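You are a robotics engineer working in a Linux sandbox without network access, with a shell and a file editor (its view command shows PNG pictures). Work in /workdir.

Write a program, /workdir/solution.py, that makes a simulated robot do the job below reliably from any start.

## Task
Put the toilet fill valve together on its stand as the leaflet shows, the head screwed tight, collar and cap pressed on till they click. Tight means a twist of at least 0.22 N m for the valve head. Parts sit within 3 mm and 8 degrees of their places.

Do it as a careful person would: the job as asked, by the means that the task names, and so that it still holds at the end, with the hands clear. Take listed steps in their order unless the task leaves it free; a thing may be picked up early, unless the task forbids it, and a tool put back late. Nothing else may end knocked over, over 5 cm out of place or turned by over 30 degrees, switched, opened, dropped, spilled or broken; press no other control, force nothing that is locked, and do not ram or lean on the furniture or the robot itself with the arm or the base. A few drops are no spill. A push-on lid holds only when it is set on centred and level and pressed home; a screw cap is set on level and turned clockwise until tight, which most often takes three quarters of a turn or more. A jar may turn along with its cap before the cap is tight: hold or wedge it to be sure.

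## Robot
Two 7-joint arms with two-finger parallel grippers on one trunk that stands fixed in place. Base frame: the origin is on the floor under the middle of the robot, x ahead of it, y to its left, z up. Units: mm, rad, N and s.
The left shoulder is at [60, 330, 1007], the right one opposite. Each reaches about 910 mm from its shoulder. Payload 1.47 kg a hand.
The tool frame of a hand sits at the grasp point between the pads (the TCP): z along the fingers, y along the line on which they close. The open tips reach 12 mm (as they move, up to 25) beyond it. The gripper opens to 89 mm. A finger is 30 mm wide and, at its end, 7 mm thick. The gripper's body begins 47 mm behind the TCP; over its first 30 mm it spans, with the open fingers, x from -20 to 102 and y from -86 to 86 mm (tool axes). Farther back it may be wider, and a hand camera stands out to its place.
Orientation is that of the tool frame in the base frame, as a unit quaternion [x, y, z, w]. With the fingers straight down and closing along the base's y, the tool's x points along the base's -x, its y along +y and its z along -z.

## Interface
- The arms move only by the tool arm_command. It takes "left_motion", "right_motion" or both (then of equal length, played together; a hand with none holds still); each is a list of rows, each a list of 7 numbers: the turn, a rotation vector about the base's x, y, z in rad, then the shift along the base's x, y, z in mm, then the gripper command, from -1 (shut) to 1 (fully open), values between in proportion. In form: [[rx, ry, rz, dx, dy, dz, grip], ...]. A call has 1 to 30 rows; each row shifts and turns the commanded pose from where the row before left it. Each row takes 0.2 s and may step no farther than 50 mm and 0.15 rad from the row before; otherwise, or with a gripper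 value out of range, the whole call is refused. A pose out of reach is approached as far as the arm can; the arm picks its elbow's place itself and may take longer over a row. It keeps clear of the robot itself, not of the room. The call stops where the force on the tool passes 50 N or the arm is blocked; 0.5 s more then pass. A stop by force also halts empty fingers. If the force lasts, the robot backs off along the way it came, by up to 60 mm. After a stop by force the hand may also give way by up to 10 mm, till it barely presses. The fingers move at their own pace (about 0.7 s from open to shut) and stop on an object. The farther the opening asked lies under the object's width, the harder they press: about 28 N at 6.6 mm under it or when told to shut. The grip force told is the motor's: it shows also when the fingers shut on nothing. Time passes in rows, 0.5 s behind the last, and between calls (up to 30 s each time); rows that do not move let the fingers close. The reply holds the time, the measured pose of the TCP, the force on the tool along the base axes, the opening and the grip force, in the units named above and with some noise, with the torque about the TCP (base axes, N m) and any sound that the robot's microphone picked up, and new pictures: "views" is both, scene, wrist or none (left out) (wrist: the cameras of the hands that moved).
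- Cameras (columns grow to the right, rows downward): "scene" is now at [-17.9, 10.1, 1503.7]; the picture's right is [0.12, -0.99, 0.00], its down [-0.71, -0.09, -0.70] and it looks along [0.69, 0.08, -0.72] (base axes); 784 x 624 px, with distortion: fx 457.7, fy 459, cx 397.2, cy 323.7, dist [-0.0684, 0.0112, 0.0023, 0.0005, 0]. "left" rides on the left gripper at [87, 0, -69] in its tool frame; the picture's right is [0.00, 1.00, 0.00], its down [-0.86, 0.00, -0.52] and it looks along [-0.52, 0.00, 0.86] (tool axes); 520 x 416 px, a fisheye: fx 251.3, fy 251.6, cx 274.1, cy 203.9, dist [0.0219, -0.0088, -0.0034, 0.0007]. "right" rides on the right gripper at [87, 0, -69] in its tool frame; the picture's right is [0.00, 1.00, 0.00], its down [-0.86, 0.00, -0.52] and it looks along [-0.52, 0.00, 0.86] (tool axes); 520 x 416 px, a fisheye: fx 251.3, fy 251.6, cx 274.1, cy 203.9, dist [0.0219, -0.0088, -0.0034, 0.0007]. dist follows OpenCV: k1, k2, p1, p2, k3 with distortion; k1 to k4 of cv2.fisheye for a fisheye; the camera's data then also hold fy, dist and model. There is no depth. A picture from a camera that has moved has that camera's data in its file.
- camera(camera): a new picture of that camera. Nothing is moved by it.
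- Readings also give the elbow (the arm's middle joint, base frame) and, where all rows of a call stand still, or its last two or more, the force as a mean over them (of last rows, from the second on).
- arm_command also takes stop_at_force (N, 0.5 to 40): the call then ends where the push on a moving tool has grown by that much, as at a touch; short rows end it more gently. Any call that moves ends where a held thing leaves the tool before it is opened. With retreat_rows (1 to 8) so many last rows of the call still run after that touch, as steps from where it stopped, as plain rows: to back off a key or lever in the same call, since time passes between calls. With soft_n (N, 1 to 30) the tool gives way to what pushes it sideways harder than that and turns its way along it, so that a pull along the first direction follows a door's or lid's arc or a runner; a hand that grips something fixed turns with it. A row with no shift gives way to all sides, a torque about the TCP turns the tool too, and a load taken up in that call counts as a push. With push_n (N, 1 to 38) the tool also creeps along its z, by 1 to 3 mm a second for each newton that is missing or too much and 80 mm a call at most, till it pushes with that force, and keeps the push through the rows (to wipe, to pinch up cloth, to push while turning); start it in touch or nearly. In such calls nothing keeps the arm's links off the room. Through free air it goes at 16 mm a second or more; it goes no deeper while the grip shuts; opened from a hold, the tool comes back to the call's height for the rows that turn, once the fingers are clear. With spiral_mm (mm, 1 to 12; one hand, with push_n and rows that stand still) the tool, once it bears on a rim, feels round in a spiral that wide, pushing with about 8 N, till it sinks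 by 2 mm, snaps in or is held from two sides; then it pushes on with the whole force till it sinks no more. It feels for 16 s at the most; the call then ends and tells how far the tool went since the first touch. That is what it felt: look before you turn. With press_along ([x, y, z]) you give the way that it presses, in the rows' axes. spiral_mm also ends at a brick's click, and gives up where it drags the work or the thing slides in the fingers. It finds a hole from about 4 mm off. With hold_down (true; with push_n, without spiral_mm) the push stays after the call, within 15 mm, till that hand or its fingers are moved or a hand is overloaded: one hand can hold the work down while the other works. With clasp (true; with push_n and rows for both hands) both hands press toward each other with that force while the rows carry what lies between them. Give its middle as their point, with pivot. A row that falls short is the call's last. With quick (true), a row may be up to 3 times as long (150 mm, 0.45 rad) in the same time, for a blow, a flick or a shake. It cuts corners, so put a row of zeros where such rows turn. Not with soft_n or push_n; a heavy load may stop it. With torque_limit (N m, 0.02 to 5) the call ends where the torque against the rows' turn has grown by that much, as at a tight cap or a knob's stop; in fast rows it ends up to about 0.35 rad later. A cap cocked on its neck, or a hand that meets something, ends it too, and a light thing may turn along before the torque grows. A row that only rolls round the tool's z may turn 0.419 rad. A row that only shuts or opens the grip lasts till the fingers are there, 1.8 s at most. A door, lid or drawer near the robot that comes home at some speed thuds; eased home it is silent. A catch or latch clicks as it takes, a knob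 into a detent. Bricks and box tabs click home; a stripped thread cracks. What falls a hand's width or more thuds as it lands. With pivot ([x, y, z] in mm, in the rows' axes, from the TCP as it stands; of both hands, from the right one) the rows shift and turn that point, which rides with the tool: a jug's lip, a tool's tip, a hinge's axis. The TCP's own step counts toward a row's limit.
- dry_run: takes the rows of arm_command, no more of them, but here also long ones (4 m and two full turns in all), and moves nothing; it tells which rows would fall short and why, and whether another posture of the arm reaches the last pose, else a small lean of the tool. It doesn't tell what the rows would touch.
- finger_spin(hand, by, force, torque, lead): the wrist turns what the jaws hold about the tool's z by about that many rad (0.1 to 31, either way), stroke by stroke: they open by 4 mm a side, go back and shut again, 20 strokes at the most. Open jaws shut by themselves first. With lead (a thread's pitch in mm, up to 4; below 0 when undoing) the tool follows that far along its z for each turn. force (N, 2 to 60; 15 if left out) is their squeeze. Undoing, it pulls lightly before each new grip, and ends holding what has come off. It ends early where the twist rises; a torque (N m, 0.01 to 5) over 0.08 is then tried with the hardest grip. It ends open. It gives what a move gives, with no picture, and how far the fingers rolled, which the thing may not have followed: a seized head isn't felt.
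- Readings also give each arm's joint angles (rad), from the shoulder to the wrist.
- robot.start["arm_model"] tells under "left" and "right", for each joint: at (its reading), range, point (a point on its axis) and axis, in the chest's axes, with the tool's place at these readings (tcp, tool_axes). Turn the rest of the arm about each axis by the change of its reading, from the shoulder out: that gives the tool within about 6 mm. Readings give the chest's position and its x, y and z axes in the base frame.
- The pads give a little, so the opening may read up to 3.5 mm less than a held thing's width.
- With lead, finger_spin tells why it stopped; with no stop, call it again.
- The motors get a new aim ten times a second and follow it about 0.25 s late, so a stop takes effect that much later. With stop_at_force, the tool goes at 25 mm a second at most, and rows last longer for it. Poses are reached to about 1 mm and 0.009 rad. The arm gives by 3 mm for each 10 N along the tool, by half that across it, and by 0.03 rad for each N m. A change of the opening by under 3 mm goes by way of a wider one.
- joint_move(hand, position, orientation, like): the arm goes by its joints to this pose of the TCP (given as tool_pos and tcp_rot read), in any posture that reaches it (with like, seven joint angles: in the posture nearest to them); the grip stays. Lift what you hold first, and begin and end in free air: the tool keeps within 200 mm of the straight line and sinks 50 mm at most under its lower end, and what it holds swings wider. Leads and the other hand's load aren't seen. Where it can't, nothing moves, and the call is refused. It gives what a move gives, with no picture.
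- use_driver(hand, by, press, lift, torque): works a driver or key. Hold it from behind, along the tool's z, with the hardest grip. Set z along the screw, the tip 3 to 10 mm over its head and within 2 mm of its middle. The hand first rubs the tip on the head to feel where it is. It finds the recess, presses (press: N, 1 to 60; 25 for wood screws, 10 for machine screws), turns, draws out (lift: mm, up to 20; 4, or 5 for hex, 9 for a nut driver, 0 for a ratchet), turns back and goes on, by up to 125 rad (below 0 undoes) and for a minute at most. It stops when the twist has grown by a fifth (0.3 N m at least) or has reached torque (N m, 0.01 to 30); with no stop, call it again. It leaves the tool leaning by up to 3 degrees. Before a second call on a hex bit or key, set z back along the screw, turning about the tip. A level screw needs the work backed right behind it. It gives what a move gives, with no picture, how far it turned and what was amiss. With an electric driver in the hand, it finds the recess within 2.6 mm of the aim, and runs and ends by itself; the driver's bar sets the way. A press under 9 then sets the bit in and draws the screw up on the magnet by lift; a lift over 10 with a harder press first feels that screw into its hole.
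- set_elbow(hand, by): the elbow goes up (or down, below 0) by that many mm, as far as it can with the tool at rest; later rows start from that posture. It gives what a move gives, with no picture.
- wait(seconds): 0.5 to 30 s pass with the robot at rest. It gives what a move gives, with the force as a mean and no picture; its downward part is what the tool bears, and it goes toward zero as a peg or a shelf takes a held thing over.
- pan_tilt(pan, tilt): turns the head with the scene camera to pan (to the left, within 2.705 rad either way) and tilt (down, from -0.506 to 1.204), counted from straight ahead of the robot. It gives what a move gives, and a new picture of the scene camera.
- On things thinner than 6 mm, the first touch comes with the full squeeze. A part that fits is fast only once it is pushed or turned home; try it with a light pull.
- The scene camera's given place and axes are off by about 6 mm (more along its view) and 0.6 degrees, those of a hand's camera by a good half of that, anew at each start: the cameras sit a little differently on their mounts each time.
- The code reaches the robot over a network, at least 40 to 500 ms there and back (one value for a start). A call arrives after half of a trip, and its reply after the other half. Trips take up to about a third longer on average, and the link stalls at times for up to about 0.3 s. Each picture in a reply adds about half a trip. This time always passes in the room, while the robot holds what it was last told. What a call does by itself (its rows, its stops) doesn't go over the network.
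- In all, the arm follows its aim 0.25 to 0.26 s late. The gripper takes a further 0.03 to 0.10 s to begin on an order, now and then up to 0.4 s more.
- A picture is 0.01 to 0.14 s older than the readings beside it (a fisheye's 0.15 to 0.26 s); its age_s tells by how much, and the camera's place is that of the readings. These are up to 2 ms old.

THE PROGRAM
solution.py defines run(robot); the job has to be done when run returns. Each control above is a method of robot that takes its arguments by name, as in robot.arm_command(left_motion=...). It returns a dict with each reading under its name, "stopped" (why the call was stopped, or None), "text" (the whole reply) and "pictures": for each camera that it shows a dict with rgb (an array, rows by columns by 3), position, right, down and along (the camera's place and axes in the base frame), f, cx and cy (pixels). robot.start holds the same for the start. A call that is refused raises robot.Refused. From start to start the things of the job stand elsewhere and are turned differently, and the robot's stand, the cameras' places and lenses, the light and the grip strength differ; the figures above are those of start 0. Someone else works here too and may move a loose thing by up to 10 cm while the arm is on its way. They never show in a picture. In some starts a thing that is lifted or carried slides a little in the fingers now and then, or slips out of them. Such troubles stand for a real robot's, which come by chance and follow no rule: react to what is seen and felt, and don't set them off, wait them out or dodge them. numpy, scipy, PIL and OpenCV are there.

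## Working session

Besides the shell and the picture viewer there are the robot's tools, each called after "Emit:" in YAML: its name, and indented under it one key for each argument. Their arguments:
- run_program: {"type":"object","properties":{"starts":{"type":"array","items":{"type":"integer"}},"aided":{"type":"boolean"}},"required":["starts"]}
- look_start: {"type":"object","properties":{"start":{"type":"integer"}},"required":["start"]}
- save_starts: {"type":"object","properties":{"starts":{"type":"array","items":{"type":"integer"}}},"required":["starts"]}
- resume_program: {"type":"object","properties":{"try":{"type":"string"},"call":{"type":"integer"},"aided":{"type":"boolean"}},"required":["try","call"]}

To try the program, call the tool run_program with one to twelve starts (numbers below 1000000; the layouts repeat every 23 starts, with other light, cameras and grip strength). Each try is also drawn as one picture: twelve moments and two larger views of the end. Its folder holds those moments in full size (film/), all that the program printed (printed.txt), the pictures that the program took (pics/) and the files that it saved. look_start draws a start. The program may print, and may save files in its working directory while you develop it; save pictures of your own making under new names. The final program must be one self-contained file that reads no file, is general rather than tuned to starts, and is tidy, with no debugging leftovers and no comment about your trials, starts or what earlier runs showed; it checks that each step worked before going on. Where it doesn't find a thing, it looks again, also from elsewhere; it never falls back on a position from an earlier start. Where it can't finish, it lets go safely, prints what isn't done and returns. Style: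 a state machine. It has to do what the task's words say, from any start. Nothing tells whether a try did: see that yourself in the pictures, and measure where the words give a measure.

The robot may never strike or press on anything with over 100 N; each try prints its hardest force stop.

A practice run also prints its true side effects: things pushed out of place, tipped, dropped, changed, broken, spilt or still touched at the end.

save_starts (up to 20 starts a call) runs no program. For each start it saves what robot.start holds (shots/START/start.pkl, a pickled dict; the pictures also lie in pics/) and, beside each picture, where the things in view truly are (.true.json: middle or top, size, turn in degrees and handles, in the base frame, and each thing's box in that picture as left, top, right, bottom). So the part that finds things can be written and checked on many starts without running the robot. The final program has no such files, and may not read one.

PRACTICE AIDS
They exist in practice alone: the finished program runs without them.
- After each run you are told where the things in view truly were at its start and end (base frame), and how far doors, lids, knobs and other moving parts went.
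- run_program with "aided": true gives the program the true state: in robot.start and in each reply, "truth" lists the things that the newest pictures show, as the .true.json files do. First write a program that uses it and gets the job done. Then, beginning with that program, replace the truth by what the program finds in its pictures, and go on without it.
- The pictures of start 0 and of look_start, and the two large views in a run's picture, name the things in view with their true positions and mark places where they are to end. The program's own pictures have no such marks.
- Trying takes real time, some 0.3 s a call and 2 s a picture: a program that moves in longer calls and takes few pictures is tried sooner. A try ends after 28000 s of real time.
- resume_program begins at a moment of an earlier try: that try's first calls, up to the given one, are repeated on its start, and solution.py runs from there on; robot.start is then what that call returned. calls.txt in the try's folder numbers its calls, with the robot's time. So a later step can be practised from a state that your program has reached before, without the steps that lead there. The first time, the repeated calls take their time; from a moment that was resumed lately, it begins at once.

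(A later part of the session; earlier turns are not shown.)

```bash
cd /workdir; cat src/c_view.py src/d_things.py
```

```text
# ---------------------------------------------------------------- pictures

def finger_tip(width):
    """How far the finger tips reach beyond the TCP at an opening."""
    return np.sqrt(55.0 ** 2 - (width / 2 - 8.9) ** 2) - 30.0


def box(xs, ys, zs):
    return np.stack(np.meshgrid(xs, ys, zs, indexing="ij"), -1).reshape(-1, 3).astype(float)


def pick_pixels(image, pixels):
    """Values of an image at an array of pixel places."""
    flat = pixels.reshape(len(pixels), -1, 2).astype(np.float32)
    return cv2.remap(image, flat, None, cv2.INTER_LINEAR).reshape(pixels.shape[:-1] + image.shape[2:])


class View:
    """A picture with its camera; mount is the camera's turn and shift from its given place."""

    def __init__(self, picture, mount=np.zeros(6), arm=None):
        self.image = cv2.GaussianBlur(picture["rgb"].astype(np.float32), (0, 0), 0.6)
        self.given = (np.array(picture["position"], float),
                      np.array([picture["right"], picture["down"], picture["along"]], float))
        self.focal = np.array([picture["f"], picture.get("fy", picture["f"])])
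        self.centre = np.array([picture["cx"], picture["cy"]])
        self.dist = np.array(picture.get("dist", np.zeros(5)), float)
        self.fisheye = picture.get("model") == "fisheye"
        self.remount(mount)
        self.free = self.free_pixels(arm)

    def remount(self, mount):
        place, axes = self.given
        self.place, self.axes = place + mount[3:] @ axes, turn(mount[:3]) @ axes

    def project(self, points):
        local = (points - self.place) @ self.axes.T
        flat, k = local[..., :2], self.dist
        if self.fisheye:
            angle = np.arctan2(np.linalg.norm(flat, axis=-1), local[..., 2])[..., None]
            flat = unit(flat) * angle * np.polyval([*k[3::-1], 1], angle ** 2)
        else:
            flat = np.clip(flat / np.maximum(local[..., 2:], 1.0), -2, 2)
            square = np.sum(flat ** 2, axis=-1, keepdims=True)
            skew = k[[3, 2]]
            flat = flat * (np.polyval([k[4], k[1], k[0], 1], square) + 2 * (flat @ skew)[..., None]) + square * skew
        return flat * self.focal + self.centre

    def free_pixels(self, arm):
        """One where the picture shows the room, not the lens's rim or the camera's own hand."""
        free = np.zeros(self.image.shape[:2], np.float32)
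        free[3:-3, 3:-3] = 1
        if self.fisheye:
            rows, columns = np.indices(free.shape)
            free[np.hypot(columns - self.centre[0], rows - self.centre[1]) > 1.05 * self.focal[0]] = 0
        if arm is not None:
            half, tip = arm.width / 2, finger_tip(arm.width)
            finger = box((-16, 16), (half - 0.5, half + 13), (tip + 1, tip - 40))
            link = np.r_[box((-18, 18), (max(half - 6, 6), half + 18), (tip - 34,)), box((-18, 18), (8, 90), (-62,))]
            for corners in (finger, finger * [1, -1, 1], link, link * [1, -1, 1], box((-20, 29), (-55, 55), (-45, -90))):
                between = np.linspace(corners[:, None], corners[None], 7).reshape(-1, 3)
                pixels = self.project(between @ arm.rot.T + arm.place)
                cv2.fillConvexPoly(free, cv2.convexHull(pixels.round().astype(np.int32)), 0)
        return free


# ---------------------------------------------------------------- round things and their outlines

class Shape:
    """A solid of revolution: its section as (radius, height) corners, and the corners that show as rims."""

    def __init__(self, section, rims):
        self.section, self.rims = np.array(section, float), np.array(rims, float)
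        self.radius, self.height = self.section.max(0)
        self.solid = np.zeros((int(self.height * 4) + 9, int(self.radius * 4) + 9), np.uint8)
        cv2.fillPoly(self.solid, [(self.section * 4 + [0, 4]).round().astype(np.int32)], 1)
        self.solid = cv2.erode(self.solid, np.ones((5, 5), np.uint8))

    def rim_lines(self):
        """Points on the rims, and the rims' directions there."""
        ring = np.array([heading(angle) for angle in np.linspace(0, 2 * np.pi, 60, endpoint=False)])
        points = np.concatenate([ring * radius + UP * height for radius, height in self.rims])
        return points, np.cross(UP, points)

    def side_lines(self, eye):
        """Points on the lines where an eye sees the outer walls end, and the lines' directions."""
        points, ways = [np.zeros((0, 3))], [np.zeros((0, 3))]
        for (radius, height), (wider, higher) in zip(self.section, np.diff(self.section, axis=0)):
            grazing = (radius + wider * (eye[2] - height) / max(higher, 1)) / np.hypot(*eye[:2])
            for side in (1, -1) if higher > 5 and abs(grazing) < 0.9 else ():
                out = heading(bearing((0, 0), eye) + side * np.arccos(grazing))
                shares = np.linspace(0.1, 0.9, int(higher / 1.5))[:, None]
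                points.append(out * (radius + wider * shares) + UP * (height + higher * shares))
                ways.append(out * wider + UP * higher + 0 * shares)
        return np.concatenate(points), np.concatenate(ways)

    def holds(self, points):
        """Which of these points, in the shape's own frame, lie inside it."""
        column = np.minimum(np.hypot(points[..., 0], points[..., 1]) * 4, self.solid.shape[1] - 1)
        row = np.clip(points[..., 2] * 4 + 4.5, 0, self.solid.shape[0] - 1)
        return self.solid[row.astype(int), column.astype(int)] > 0


@dataclass
class Body:
    """A shape with the middle of its foot at a place, its axis along the last column of rot."""
    shape: Shape
    foot: np.ndarray
    rot: np.ndarray = field(default_factory=lambda: np.eye(3))

    def world(self, points):
        return points @ self.rot.T + self.foot

    def within(self, origin, axes):
        """The same body in another frame."""
        return Body(self.shape, (self.foot - origin) @ axes, axes.T @ self.rot)

    def screen(self, points, eye):
        """For each point, the height on the body that an eye sees in its stead, or -1 if the point is not hidden."""
        ways, size = unit(eye - points), np.hypot(self.shape.radius, self.shape.height / 2)
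        nearest = np.sum((self.world(UP * self.shape.height / 2) - points) * ways, 1, keepdims=True)
        first, last = np.maximum(nearest - size, 0.5), np.maximum(nearest + size, 0.5)
        depths = first + (last - first) * np.linspace(1, 0, int(40 + size / 2)) ** 1.5
        rays = (points[:, None] + ways[:, None] * depths[..., None] - self.foot) @ self.rot
        inside = self.shape.holds(rays)
        return np.where(inside.any(1), rays[np.arange(len(rays)), inside.argmax(1), 2], -1)

    def hides(self, points, eye):
        return self.screen(points, eye) > -1

    def lowest(self):
        """The height of its lowest point."""
        rise = self.rot[2, 2]
        return self.foot[2] + (self.shape.section @ [-np.sqrt(max(1 - rise ** 2, 0)), rise]).min()

    def outline(self, view, others=()):
        """Visible points of its edges, in its own frame, and the edges' normals in the picture."""
        points, ways = self.shape.rim_lines()
        if abs(self.rot[2, 2]) < 0.9:
            points, ways = map(np.concatenate, zip((points, ways), self.shape.side_lines((view.place - self.foot) @ self.rot)))
        pixels = view.project(self.world(points))
        along = unit(view.project(self.world(points + 0.01 * ways)) - pixels)
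        seen = pick_pixels(view.free, pixels) > 0.99
        for body in (self, *others):
            seen &= ~body.hides(self.world(points), view.place)
        return points[seen], along[seen, ::-1] * [1, -1]


def contrast(view, pixels, normals):
    """Change of colour across a line through each pixel, as a share of the brightness there."""
    ahead, behind = (pick_pixels(view.image, pixels + side * normals) for side in (0.6, -0.6))
    return np.linalg.norm(ahead - behind, axis=-1) / np.sqrt(60 * (ahead + behind).mean(-1) + 600)


def nearest_edges(view, pixels, normals, reach):
    """The edge near each pixel along its normal, and a weight for it."""
    offsets = np.arange(-reach - 0.5, reach + 0.6, 0.5)
    steps = contrast(view, pixels[:, None] + normals[:, None] * offsets[:, None], normals[:, None])
    before, middle, after = steps[:, :-2], steps[:, 1:-1], steps[:, 2:]
    peaks = middle * (middle >= before) * (middle > after) * np.exp(-(offsets[1:-1] / reach) ** 2)
    best = np.arange(len(pixels)), peaks.argmax(1)
    bend = np.minimum(before + after - 2 * middle, -1e-6)[best]
    found = offsets[1:-1][best[1]] + np.clip(0.25 * (before - after)[best] / bend, -0.25, 0.25)
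    weights = np.clip((middle[best] - 0.025) / 0.1, 0, 1) * (peaks[best] > 0)
    return pixels + normals * found[:, None], weights


def edge_score(view, body, others=()):
    """How well a body's outline lies on edges, from 0 to 1."""
    points, normals = body.outline(view, others)
    if len(points) < 12:
        return 0.0
    return float(nearest_edges(view, view.project(body.world(points)), normals, 1.5)[1].mean())


def edge_length(view, body, others):
    """How much more of a body's outline lies on edges than chance would have it, in lengths of its girth."""
    points, normals = body.outline(view, others)
    if len(points) < 12:
        return -1.0
    pixels, slack = view.project(body.world(points)), max(1, 250 / np.linalg.norm(view.place - body.foot))
    edges, weights = nearest_edges(view, pixels, normals, 1.5 * slack)
    close = np.exp(-0.5 * np.sum((edges - pixels) ** 2, 1) / (0.6 * slack) ** 2)
    return float((weights * close - 0.3) @ np.hypot(points[:, 0], points[:, 1])) / body.shape.radius / 60


def ripple(view, body, count):
    """How clearly so many teeth show round the bore at a body's foot, from 0 to 1."""
    if (view.place - body.foot) @ body.rot[:, 2] > 0:
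        return 0.0
    angles, bore = np.linspace(0, 2 * np.pi, 128, endpoint=False), body.shape.rims[:, 0].min()
    rings = np.array([[heading(angle) * (bore + out) for angle in angles] for out in (-0.7, 0, 0.7)])
    shades = pick_pixels(view.image, view.project(body.world(rings))).mean((0, 2))
    waves = np.abs(np.fft.rfft(shades)) / (shades.sum() + 1)
    return float(np.clip((waves[count] - 1.5 * waves[[count - 3, count - 2, count + 2, count + 3]].mean() - 0.003) / 0.008, 0, 1))


def best_shift(view, bodies, others, reach):
    """The level shift of these bodies, up to reach, that lays their outlines best on edges."""
    outlines = [body.outline(view, [b for b in (*bodies, *others) if b is not body]) for body in bodies]
    points = np.concatenate([body.world(outline[0]) for body, outline in zip(bodies, outlines)])
    normals = np.concatenate([outline[1] for outline in outlines])
    if len(points) < 12:
        return np.zeros(3)
    steps = np.linspace(-reach, reach, 2 * int(min(reach * 1.5, 20)) + 1)
    shifts = box(steps, steps, [0])
    pixels = view.project(points + shifts[:, None])
    scores = np.tanh(contrast(view, pixels, normals) / 0.12) * pick_pixels(view.free, pixels)
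    return shifts[scores.mean(1).argmax()]


def softened(misses):
    """Misses in pixels, scaled for a least-squares fit so that the large ones count for little."""
    return 0.5 * np.sign(misses) * np.sqrt(np.log1p((misses / 0.4) ** 2))


def fit_outlines(arrange, slack, others=()):
    """Fits parameters, each expected within its slack of zero, so that outlines lie on edges.

    arrange(parameters) gives a list of (view, bodies). Returns the parameters and
    the share of the outlines that found an edge.
    """
    slack = np.asarray(slack, float)
    values, support = np.zeros(len(slack)), 0.0

    def sightings(parameters):
        return [(view, body, bodies) for view, bodies in arrange(parameters) for body in bodies]

    def misses(parameters):
        return [np.sum((view.project(body.world(points)) - edges) * normals, 1)
                for (view, body, _), (points, normals, edges, _) in zip(sightings(parameters), matches)]

    for reach in (3.0, 2.0, 1.5, 1.5):
        matches = []
        for view, body, bodies in sightings(values):
            points, normals = body.outline(view, [b for b in (*bodies, *others) if b is not body])
            found = nearest_edges(view, view.project(body.world(points)), normals, reach) if len(points) else (normals, [])
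            matches.append((points, normals, *found))
        weights = np.concatenate([match[3] for match in matches])
        if weights.sum() < 10:
            return values, 0.0
        values = least_squares(lambda v: np.r_[softened(np.concatenate(misses(v)) * weights), v / slack],
                               values, x_scale=slack, max_nfev=12).x
        support = float(np.mean((np.abs(np.concatenate(misses(values))) < 0.8) & (weights > 0.15)))
    return values, support


# ---------------------------------------------------------------- the things of the job

YAWS = np.arange(16) * np.pi / 8
AXES = np.array([UP, -UP, *map(heading, YAWS)])     # the ways that a loose part's top may point


@dataclass(eq=False)
class Kind:
    """What a thing looks like and, for a part, how it is held and where it goes."""
    name: str
    shape: Shape
    colour: tuple       # log brightness, red over green and blue over green, against the table
    face: tuple         # inner radius, outer radius and height of the face that shows from above
    width: float = 0    # between the pads
    low: float = 0      # the fingers' lowest corner, above the foot
    entry: float = 0    # height of the foot above the table where the part meets the stack
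    rest: float = 0     # where it comes to rest by itself
    seat: float = 0     # where it is home
    fixing: str = ""
    waist: float = 0    # height of its widest stretch, where it is held once it has fallen over
    lying: float = np.pi / 2    # its lean when it lies on its side
    steady: float = 0.6         # a lean from which it surely falls back on its foot
    teeth: int = 0              # round the bore at its foot
    painted: float = 0          # the height from which on it has its colour
    reversible: bool = False    # whether both of its ends are alike

    @property
    def ring(self):
        return self.entry - self.rest > 50

    @property
    def face_points(self):
        inner, outer, height = self.face
        return np.array([heading(a) * r + UP * height for a in np.arange(0, 6.2, 0.4) for r in np.linspace(inner, outer, 3)])

    def colour_height(self, lean):
        """How high above the table its colour shows when it rests at a lean."""
        return {0: self.face[2], np.pi: self.shape.height - self.painted}.get(lean, 1.4 * self.shape.radius)

    def resting(self, place, lean=0.0, yaw=0.0):
        """The thing on the table with its waist over a place, its top leaning toward yaw."""
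        rot = turn(UP * yaw) @ turn([0, lean, 0])
        sunk = Body(self.shape, place - rot[:, 2] * self.waist, rot)
        return Body(self.shape, sunk.foot + UP * (place[2] - sunk.lowest()), rot)


STAND = Kind("stand",
             Shape([(0, 0), (58, 0), (58, 13), (54, 20), (11.8, 20), (11.8, 165), (7.2, 165), (7.2, 141), (0, 141)],
                   [(58, 0), (58, 13.2), (11.9, 165), (7.2, 165)]),
             (-0.62, -0.17, 0.15), (30, 54, 20))
HOLDER = Kind("filter holder", Shape([(0, 0), (31, 0), (31, 17), (0, 17)], []), (-0.35, 0.23, -0.37), (9, 21, 17))
WASHER = Kind("cone washer",
              Shape([(12.5, 0), (22, 0), (22, 6.5), (16.5, 14), (12.5, 14)],
                    [(21.8, 0), (21.8, 6.5), (12.5, 14), (12.5, 0)]),
              (-1.25, 0.01, 0.0), (13, 21, 10), width=43, low=2, entry=165, rest=20, seat=20, waist=4, steady=1.3)
COLLAR = Kind("lock collar",
              Shape([(12.3, 0), (19.5, 0), (19.5, 16), (12.3, 16)], [(19.5, 16), (12.2, 16), (19.5, 0), (12.2, 0)]),
              (0.17, -0.01, 0.01), (13.5, 18.5, 16), width=38.5, low=2.5, entry=165, rest=37, seat=35, fixing="click",
              waist=8, steady=0.8, teeth=18)
CUP = Kind("float cup",
           Shape([(13, 0), (27.4, 0), (27.4, 49.6), (15, 50), (13, 48)], [(27.4, 49.6), (12.9, 48), (27.4, 0), (13, 0)]),
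           (-0.27, 0.22, -0.72), (16, 26, 50), width=54, low=20, entry=165, rest=51, seat=51, waist=25, steady=0.5,
           reversible=True)
FILTER = Kind("inlet filter",
              Shape([(0, 0), (6.3, 0), (6.3, 20), (10.2, 20), (10.2, 29), (0, 29)], [(10.2, 28.7), (10, 20), (6, 0)]),
              (-0.44, -0.52, 0.07), (0, 8.5, 29), width=20.4, low=21.5, entry=165, rest=145, seat=145,
              waist=24.5, lying=1.38, steady=0.1, painted=20)
HEAD = Kind("valve head",
            Shape([(0, 18), (12.3, 18), (12.3, 0), (22, 0), (22, 20), (23.5, 23), (18.5, 28), (18.8, 34), (15, 34), (15, 28), (0, 28)],
                  [(23.5, 23), (18.8, 33.7), (15, 33.7), (22, 0), (2.9, 28.3), (12.3, 0)]),
            (-0.57, -0.04, 0.09), (0, 20, 29), width=46, low=8, entry=165, rest=158, seat=152, fixing="screw",
            waist=16, lying=1.5, steady=0.5)
SEAL = Kind("valve seal",
            Shape([(0, 0), (14, 0), (14, 2.5), (6, 2.5), (6, 17), (0, 17)], [(13.9, 2), (5.6, 16), (13.9, 0)]),
            (-1.09, 0.84, -0.10), (0, 11.5, 4), width=12.6, low=7.5, entry=186, rest=180, seat=180,
            waist=1.5, lying=2.11, steady=0.8)
CAP = Kind("valve cap",
           Shape([(0, 22), (20.3, 22), (20.3, 0), (23.7, 0), (23.7, 24.5), (14, 27), (0, 28)], [(23.6, 24.5), (23.8, 0), (20.3, 0)]),
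           (-0.61, 0.30, 0.53), (0, 21, 26), width=47.5, low=8, entry=186, rest=177, seat=176, fixing="click", waist=12)
PARTS = (WASHER, COLLAR, CUP, FILTER, HEAD, SEAL, CAP)     # in the leaflet's order
THINGS = (STAND, *PARTS, HOLDER)
CELL = 2.5


def annulus(inner, outer):
    steps = np.arange(-int(outer / CELL) - 1, int(outer / CELL) + 2) * CELL
    radii = np.hypot(steps[:, None], steps)
    kernel = np.clip((outer - radii) / CELL + 0.5, 0, 1) * np.clip((radii - inner) / CELL + 0.5 + (inner == 0), 0, 1)
    return (kernel / kernel.sum()).astype(np.float32)


class Colours:
    """A picture's colours as they differ from the table's, which is sampled at the given places."""

    def __init__(self, view, table_places):
        log = np.log(view.image + 8)
        tone = np.dstack([log.mean(2), log[..., 0] - log[..., 1], log[..., 2] - log[..., 1]])
        pixels = view.project(table_places)
        samples = pick_pixels(tone, pixels)[pick_pixels(view.free, pixels) > 0.99]
        if len(samples) < 30:
            samples = tone[::16, ::16][view.free[::16, ::16] > 0]
        near = np.linalg.norm((samples[:, None] - samples[::5]) / [0.15, 0.03, 0.03], axis=2) < 1
        tone -= np.median(samples[near[:, near.sum(0).argmax()]], 0)
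        plain = (np.abs(tone[..., 1:]) < 0.05).all(2) & (np.abs(tone[..., 0] + 0.1) < 0.35)
        weight = plain * view.free
        light = cv2.blur(weight * tone[..., 0], (61, 61)) / (cv2.blur(weight, (61, 61)) + 0.02)
        tone[..., 0] -= np.minimum(light, 0.08)
        self.view, self.shade, self.table = view, tone[..., 0].copy(), weight * (np.abs(tone[..., 0] + 0.1) < 0.18)
        odds = {kind: self.odds(tone, kind.colour) for kind in THINGS}
        total = sum(odds.values()) + sum(self.odds(tone, (shade, 0, 0)) for shade in (-0.03, -0.25, -0.5)) + 0.01
        self.likeness = {kind: (odds[kind] / total * view.free).astype(np.float32) for kind in THINGS}
        self.likeness[COLLAR] = self.paleness(tone, int(26 * view.focal[0] / max(view.place[2] - table_places[0, 2], 120)))

    def paleness(self, tone, width):
        """Where something of the table's hue and less than a width across is brighter than the table round it."""
        ground = cv2.morphologyEx(self.shade, cv2.MORPH_OPEN, cv2.getStructuringElement(cv2.MORPH_ELLIPSE, (width, width)))
        hue = np.exp(-0.5 * (np.linalg.norm(tone[..., 1:], axis=2) / 0.07) ** 4)
        return np.clip((self.shade - np.maximum(ground, -0.05) - 0.04) / 0.08, 0, 1) * hue * self.view.free

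    @staticmethod
    def odds(tone, colour):
        vivid = np.hypot(*colour[1:])
        spread = [0.03 + 0.2 * abs(colour[0]) + 0.2 * vivid, 0.03 + 0.17 * vivid, 0.03 + 0.17 * vivid]
        misfit = (tone - np.float32(colour)) / np.float32(spread)
        return np.exp(-0.5 * np.einsum("ijk,ijk->ij", misfit, misfit))

    def shares(self, kind, foot):
        """How much plain table shows where this thing's face would be, and how much of that is in view."""
        pixels = self.view.project(foot + kind.face_points)
        table = pick_pixels(self.table, pixels) * (1 - pick_pixels(self.likeness[kind], pixels))
        return table.mean(), pick_pixels(self.view.free, pixels).mean()

    def shown(self, kind, body, others):
        """How much the visible part of a body's face has the colour of its kind."""
        points = body.world(kind.face_points)
        pixels = self.view.project(points)
        seen = pick_pixels(self.view.free, pixels) > 0.99
        for other in others:
            seen &= ~other.hides(points, self.view.place)
        return np.sum(pick_pixels(self.likeness[kind], pixels) * seen) / max(seen.sum(), 10)

    def overlap(self, kind, body):
        """How well a body covers the patch that has its kind's colour, from 0 to 1."""
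        view, middle = self.view, body.world(UP * kind.waist)
        size, way = np.hypot(body.shape.radius, body.shape.height / 2) + 8, unit(middle - view.place)
        across, steps = unit(np.cross(way, view.axes[1])), np.linspace(-1.2, 1.2, 36) * size
        backdrop = box(steps, steps, [size]) @ np.array([across, np.cross(way, across), way]) + middle
        like, free = (pick_pixels(image, view.project(backdrop)) for image in (self.likeness[kind], view.free))
        covered = (body.screen(backdrop, view.place) >= kind.painted) * free
        return np.minimum(like, covered).sum() / (np.maximum(like, covered).sum() + 1)

    def spots(self, kind, feet, upright):
        """Where on a grid of places this kind of thing shows: (score, foot)."""
        inner, outer, height = kind.face
        pixels = self.view.project(feet + UP * height)
        like, table, free = (pick_pixels(image, pixels) for image in (self.likeness[kind], self.table, self.view.free))
        around = annulus(kind.shape.radius + 6, kind.shape.radius + 20)
        seen = np.maximum(cv2.filter2D(free, -1, around), 0.5)
        score = cv2.filter2D(like, -1, annulus(inner, outer))
        if not upright:
            shade, whole = pick_pixels(self.shade, pixels), annulus(0, kind.shape.radius + 6)
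            variance = cv2.filter2D(shade ** 2, -1, whole) - cv2.filter2D(shade, -1, whole) ** 2
            disc, rim = (cv2.filter2D(like, -1, annulus(*band)) for band in ((0, outer), (0.7 * outer, 1.15 * outer)))
            score = np.max([score, disc, rim], 0) * np.clip(variance / 0.003, 0, 1)
            table = np.maximum(table, pick_pixels(self.likeness[STAND], pixels))
        score -= cv2.filter2D(like, -1, around) / seen
        score *= np.clip(cv2.filter2D(table, -1, around) / seen / 0.6, 0.2, 1)
        peaks = (score > (0.15 if upright else 0.08)) & (score == cv2.dilate(score, np.ones((13, 13))))
        return list(zip(score[peaks].tolist(), feet[peaks]))
```

```bash
cd /workdir; cat src/e_world.py
```

```text
# ---------------------------------------------------------------- where things are

@dataclass(eq=False)
class Guess:
    """A place where a thing may be, and how it rests there."""
    foot: np.ndarray
    evidence: float
    votes: np.ndarray = field(default_factory=lambda: 0.02 * AXES @ UP)     # for each way that its top may point
    lean: float = 0.0
    yaw: float = 0.0
    trust: float = 1.0      # less after each time that the place was tried in vain

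    def confirm(self, score):
        """Adds a sighting; weak ones, however many, never make a thing certain."""
        score *= self.trust
        self.evidence = max(self.evidence, min(self.evidence + score, max(score, 6 * score ** 2), 2.0))

    def weigh(self, stances, eye):
        """Adds a picture's scores for the ways it may rest; a near picture counts for more."""
        weight = min((200 / np.linalg.norm(eye - self.foot)) ** 2, 2)
        self.votes = self.votes * (1 - weight / 4) + weight * np.array([stance[0] for stance in stances])
        _, self.foot, self.lean, self.yaw = stances[self.votes.argmax()]


class World:
    """What is known of the table, the loose things on it and the stack on the stand."""

    def __init__(self, pan):
        self.table = 740.0      # a usual table, until the hand cameras have measured it
        self.ahead = pan
        self.guesses = {kind: [] for kind in THINGS}
        self.vacated = []       # where parts stood before they were touched
        self.stack = {}         # the parts on the stand, with the heights of their feet
        self.upset = {}         # the parts that may have fallen over, with the places where they were last known

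    def best(self, kind):
        return max(self.guesses[kind], key=lambda guess: guess.evidence, default=None)

    def where(self, kind, evidence=0.4):
        best = self.best(kind)
        return self.grounded(kind, best.foot) if best and best.evidence > evidence else None

    def grounded(self, kind, places):
        """The places below these where a thing comes to rest: on the table or, after a fall, on the stand's base."""
        _, outer, height = STAND.face
        on_base = kind in self.upset and apart(places, self.middle()) < outer
        return places * [1, 1, 0] + np.multiply.outer(self.table + height * on_base, UP)

    def body(self, kind):
        return kind.resting(self.where(kind), self.best(kind).lean, self.best(kind).yaw)

    def loose(self):
        places = {kind: self.where(kind, 0.25) for kind in THINGS if kind not in self.stack}
        return {kind: foot for kind, foot in places.items() if foot is not None}

    def spread(self):
        """Places on the table where things were set out, and so have room round them."""
        return np.array([self.middle(), *(foot for kind, foot in self.loose().items() if kind not in self.upset), *self.vacated])

    def note(self, kind, foot):
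        self.guesses[kind] = [] if foot is None else [Guess(foot, 1.5)]

    def disturb(self, kind, place):
        """Notes that a part may fall over at a place."""
        if kind not in self.upset and self.where(kind) is not None:
            self.vacated.append(self.where(kind))
        self.upset[kind] = at_height(place, self.table)

    def expect(self, kind, body):
        """Notes a part that is let go over the table, where it may fall either way."""
        self.disturb(kind, body.foot)
        self.guesses[kind] = [Guess(body.world(UP * kind.waist), 1.5, 0.25 * AXES @ body.rot[:, 2])]

    def doubt(self, kind):
        """Drops the best guess at where a thing is."""
        if best := self.best(kind):
            best.evidence, best.trust = 0, best.trust * 0.75

    def middle(self):
        stand = self.where(STAND, 0.25)
        return heading(self.ahead) * 700 + UP * self.table if stand is None else stand

    def taken(self, kind, place, margin):
        """Whether another thing is known to stand at a place."""
        return any(apart(place, foot) < other.shape.radius + margin for other, foot in self.loose().items() if other is not kind)

    def stack_bodies(self, foot):
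        return [Body(STAND.shape, foot)] + [Body(kind.shape, foot + UP * height) for kind, height in self.stack.items()]

    def stack_height(self):
        return max([STAND.shape.height] + [height + kind.shape.height for kind, height in self.stack.items()])

    def colours(self, view):
        around = bearing((0, 0), self.middle()) + np.linspace(-0.45, 0.45, 30)
        return Colours(view, np.array([heading(a) * d + UP * self.table for a in around for d in range(580, 800, 18)]))

    def observe(self, view, kinds, held=(), rough=False):
        """Weighs a picture's evidence on where these things are, and tells which of them it shows.

        A rough picture only adds hints.
        """
        colours, shown = self.colours(view), []
        for kind in kinds:
            guesses, sightings = self.guesses[kind], self.sightings(colours, kind, held)
            seen_again = []
            for score, foot, stances in sightings:
                near = [guess for guess in guesses if apart(guess.foot, foot) < (40 if rough else 25 if stances else 14)]
                if not near:
                    near = [Guess(foot, 0.0)]
                    guesses += near
                if not rough and score > min(0.35, near[0].evidence / 2) and near[0] not in seen_again:
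                    near[0].foot = foot
                    if stances:
                        near[0].weigh(stances, view.place)
                near[0].confirm(score * (0.6 if rough else 1))
                seen_again.append(near[0])
            if rough:
                continue
            best = max([sighting[0] for sighting in sightings], default=0)
            for guess in guesses:
                if guess not in seen_again:
                    table, free = colours.shares(kind, self.grounded(kind, guess.foot))
                    if table > 0.8:
                        guess.evidence = 0
                    elif free > 0.8 and best > 0.4:
                        guess.evidence = min(guess.evidence, best / 2)
            guesses[:] = [guess for guess in guesses if guess.evidence > 0 or guess.trust < 1]
            if self.best(kind) in seen_again:
                shown.append(kind)
        return shown

    def sightings(self, colours, kind, held):
        """Places with a thing's colour, scored by how well its outline fits: (score, foot, an upset part's stances)."""
        steps = np.arange(-600, 600, CELL)
        feet = self.grounded(kind, box(steps, steps, [0]).reshape(len(steps), -1, 3) + self.middle())
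        spots = colours.spots(kind, feet, kind not in self.upset)
        found = (self.fallen_sightings if kind in self.upset else self.upright_sightings)(colours, kind, spots, held)
        return sorted((sighting for sighting in found if sighting[0] > 0.12), key=lambda sighting: -sighting[0])

    def upright_sightings(self, colours, kind, spots, held):
        for score, foot in sorted(spots, key=lambda spot: -spot[0])[:4]:
            if kind is STAND:
                foot, support = locate(colours.view, self.stack_bodies(foot), held, 12)
                yield score * np.sqrt(support), foot, None
            elif kind is not HOLDER:
                foot, support = locate(colours.view, [Body(kind.shape, foot)], held, 5)
                yield score * support, foot, None
            elif not self.taken(kind, foot, 20):
                yield score, foot, None

    def fallen_sightings(self, colours, kind, spots, held):
        """A part that fell is rarely far off, and may be where it is expected even if its colour hardly shows."""
        spots = [(np.sqrt(score) * (0.6 + 0.4 * np.exp(-(apart(foot, self.upset[kind]) / 200) ** 2)), foot) for score, foot in spots]
        found, expected = [], self.where(kind)
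        for score, foot in sorted(spots, key=lambda spot: -spot[0])[:6]:
            ray = foot + UP * kind.face[2] - colours.view.place
            stances = score_stances(colours, kind, foot, at_height(ray, 0) / ray[2], held)
            found.append(self.judged(kind, score, stances))
        if expected is not None and not any(score > 0.4 and apart(foot, expected) < 10 for score, foot, _ in found):
            found.append(self.judged(kind, 0.6, score_stances(colours, kind, expected, np.zeros(3), held)))
        return found

    def judged(self, kind, score, stances):
        fit, foot, _, _ = max(stances, key=lambda stance: stance[0])
        chance = 0.9 - 5 / kind.shape.radius        # the outline of a small part never fits as well
        doubtful = foot[2] < self.table + 1 and self.taken(kind, foot, -8)
        return score * np.clip((fit - chance) / 0.8, 0, 1) * (0.5 if doubtful else 1), foot, stances

    def height_on_stand(self, view, kind, low, high):
        """How high, between two heights, a part sits on the stand if it shows there; refines the stand's place too."""
        colours, foot = self.colours(view), self.where(STAND)

        def bodies(shift, height):
            stack = {**self.stack, kind: height}
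            return [Body(each.shape, foot + shift + UP * z) for each, z in {STAND: 0, **stack}.items()]

        shift = best_shift(view, bodies(0, low)[:-1], bodies(0, low)[-1:], 6)
        scores = {}
        for height in np.arange(low, high + 0.1, 1.5):
            *below, part = bodies(shift, height)
            scores[height] = colours.shown(kind, part, below) * edge_score(view, part, below)
        height = max(scores, key=scores.get)
        if scores[height] < (0.12 if high - low < 6 else 0.27):
            return None
        values, _ = fit_outlines(lambda v: [(view, bodies(shift + [*v[:2], 0], height + v[2]))], [3, 3, 1.5])
        self.note(STAND, foot + shift + [*values[:2], 0])
        return float(np.clip(height + values[2], low, high))


def locate(view, bodies, others, reach):
    """Slides upright bodies together over the table till their outlines fit; gives the first one's foot."""
    def moved(shift):
        return [Body(body.shape, body.foot + shift, body.rot) for body in bodies]

    rough = best_shift(view, bodies, others, reach)
    fine, support = fit_outlines(lambda v: [(view, moved(rough + [*v, 0]))], [4, 4], others)
    return bodies[0].foot + rough + [*fine, 0], support


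def score_stances(colours, kind, near, parallax, others):
    """For each way that a part's top may point, its best fit near a place: (score, place, lean, yaw).

    The place is off by the parallax for each mm by which the part's colour shows higher than when it is upright.
    """
    view = colours.view

    def scored(place, lean, yaw):
        body = kind.resting(place, lean, yaw)
        score = edge_length(view, body, others) + colours.overlap(kind, body)
        if kind.teeth:
            score += 0.6 * ripple(view, body, kind.teeth) - 0.15 * (lean == np.pi)
        if kind.reversible and body.rot[:, 2] @ near < 0:
            score -= 1      # its end that is up, or away from the robot, counts as its top
        return score, place, lean, yaw

    def refined(_, place, lean, yaw):
        v, _ = fit_outlines(lambda v: [(view, [kind.resting(place + [*v[:2], 0], lean, yaw + v[2])])], [4, 4, 0.25], others)
        return scored(place + [*v[:2], 0], lean, yaw + v[2])

    poses = [(0.0, 0.0), (np.pi, 0.0)] + [(kind.lying, yaw) for yaw in YAWS]
    starts = [near + parallax * (kind.colour_height(lean) - kind.face[2]) for lean, _ in poses]
    stances = [scored(start + best_shift(view, [kind.resting(start, *pose)], others, 12), *pose) for start, pose in zip(starts, poses)]
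    likely = [0, 1, *2 + np.argsort([-stance[0] for stance in stances[2:]])[:4]]
    if max(stance[0] for stance in stances) < 0.4:
        return stances
    return [refined(*stance) if index in likely else stance for index, stance in enumerate(stances)]


def fit_held(view, body, hinge):
    """Where a held part is in the picture: it may have shifted, and pivoted about the line between the pads."""
    def posed(v):
        rot = turn(hinge * v[3])
        middle = body.world(UP * body.shape.height / 2)
        return Body(body.shape, middle + v[:3] + rot @ (body.foot - middle), rot @ body.rot)

    rough = np.r_[best_shift(view, [body], (), 3), 0]
    fine, support = fit_outlines(lambda v: [(view, [posed(rough + v)])], [1.5, 1.5, 0.5, 0.004])
    return posed(rough + fine), support


def trace(view, foot, bodies_at, reach):
    """Points on the stack's rims, from its foot, and the pixels where a picture shows them."""
    near, _ = locate(view, bodies_at(foot), (), reach)

    def posed(v):
        rot = turn([v[3], v[4], 0])
        return [Body(body.shape, near + v[:3] + rot @ (body.foot - near), rot) for body in bodies_at(near)]

    bodies = posed(fit_outlines(lambda v: [(view, posed(v))], [6, 6, 8, 0.02, 0.02])[0])
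    outlines = [body.outline(view, [b for b in bodies if b is not body])[0] for body in bodies]
    points = np.concatenate([plain.world(points) for plain, points in zip(bodies_at(np.zeros(3)), outlines)])
    return points, view.project(np.concatenate([body.world(points) for body, points in zip(bodies, outlines)]))


def calibrate(views, foot, bodies_at, table_slack):
    """A hand camera's true mount and the stand's foot, from pictures of the stand; also the misfit in pixels."""
    def misses(v):
        for view in views:
            view.remount(v[:6])
        return [(view.project(points + foot + v[6:]) - pixels).ravel() / np.sqrt(len(points))
                for view, (points, pixels) in zip(views, traces)]

    def weighed(v):
        return np.concatenate([2.5 * miss / (1 + miss @ miss) ** 0.25 for miss in misses(v)] + [v / slack])

    slack, values = np.array([0.007] * 3 + [3.5, 3.5, 6, 30, 30, table_slack]), np.zeros(9)
    for reach in (14, 6, 3):
        traces = [trace(view, foot + values[6:], bodies_at, reach) for view in views]
        values = least_squares(weighed, values, x_scale=slack).x
        misfit = np.linalg.norm(np.concatenate(misses(values))) / np.sqrt(len(views))
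    return values[:6], foot + values[6:], misfit
```

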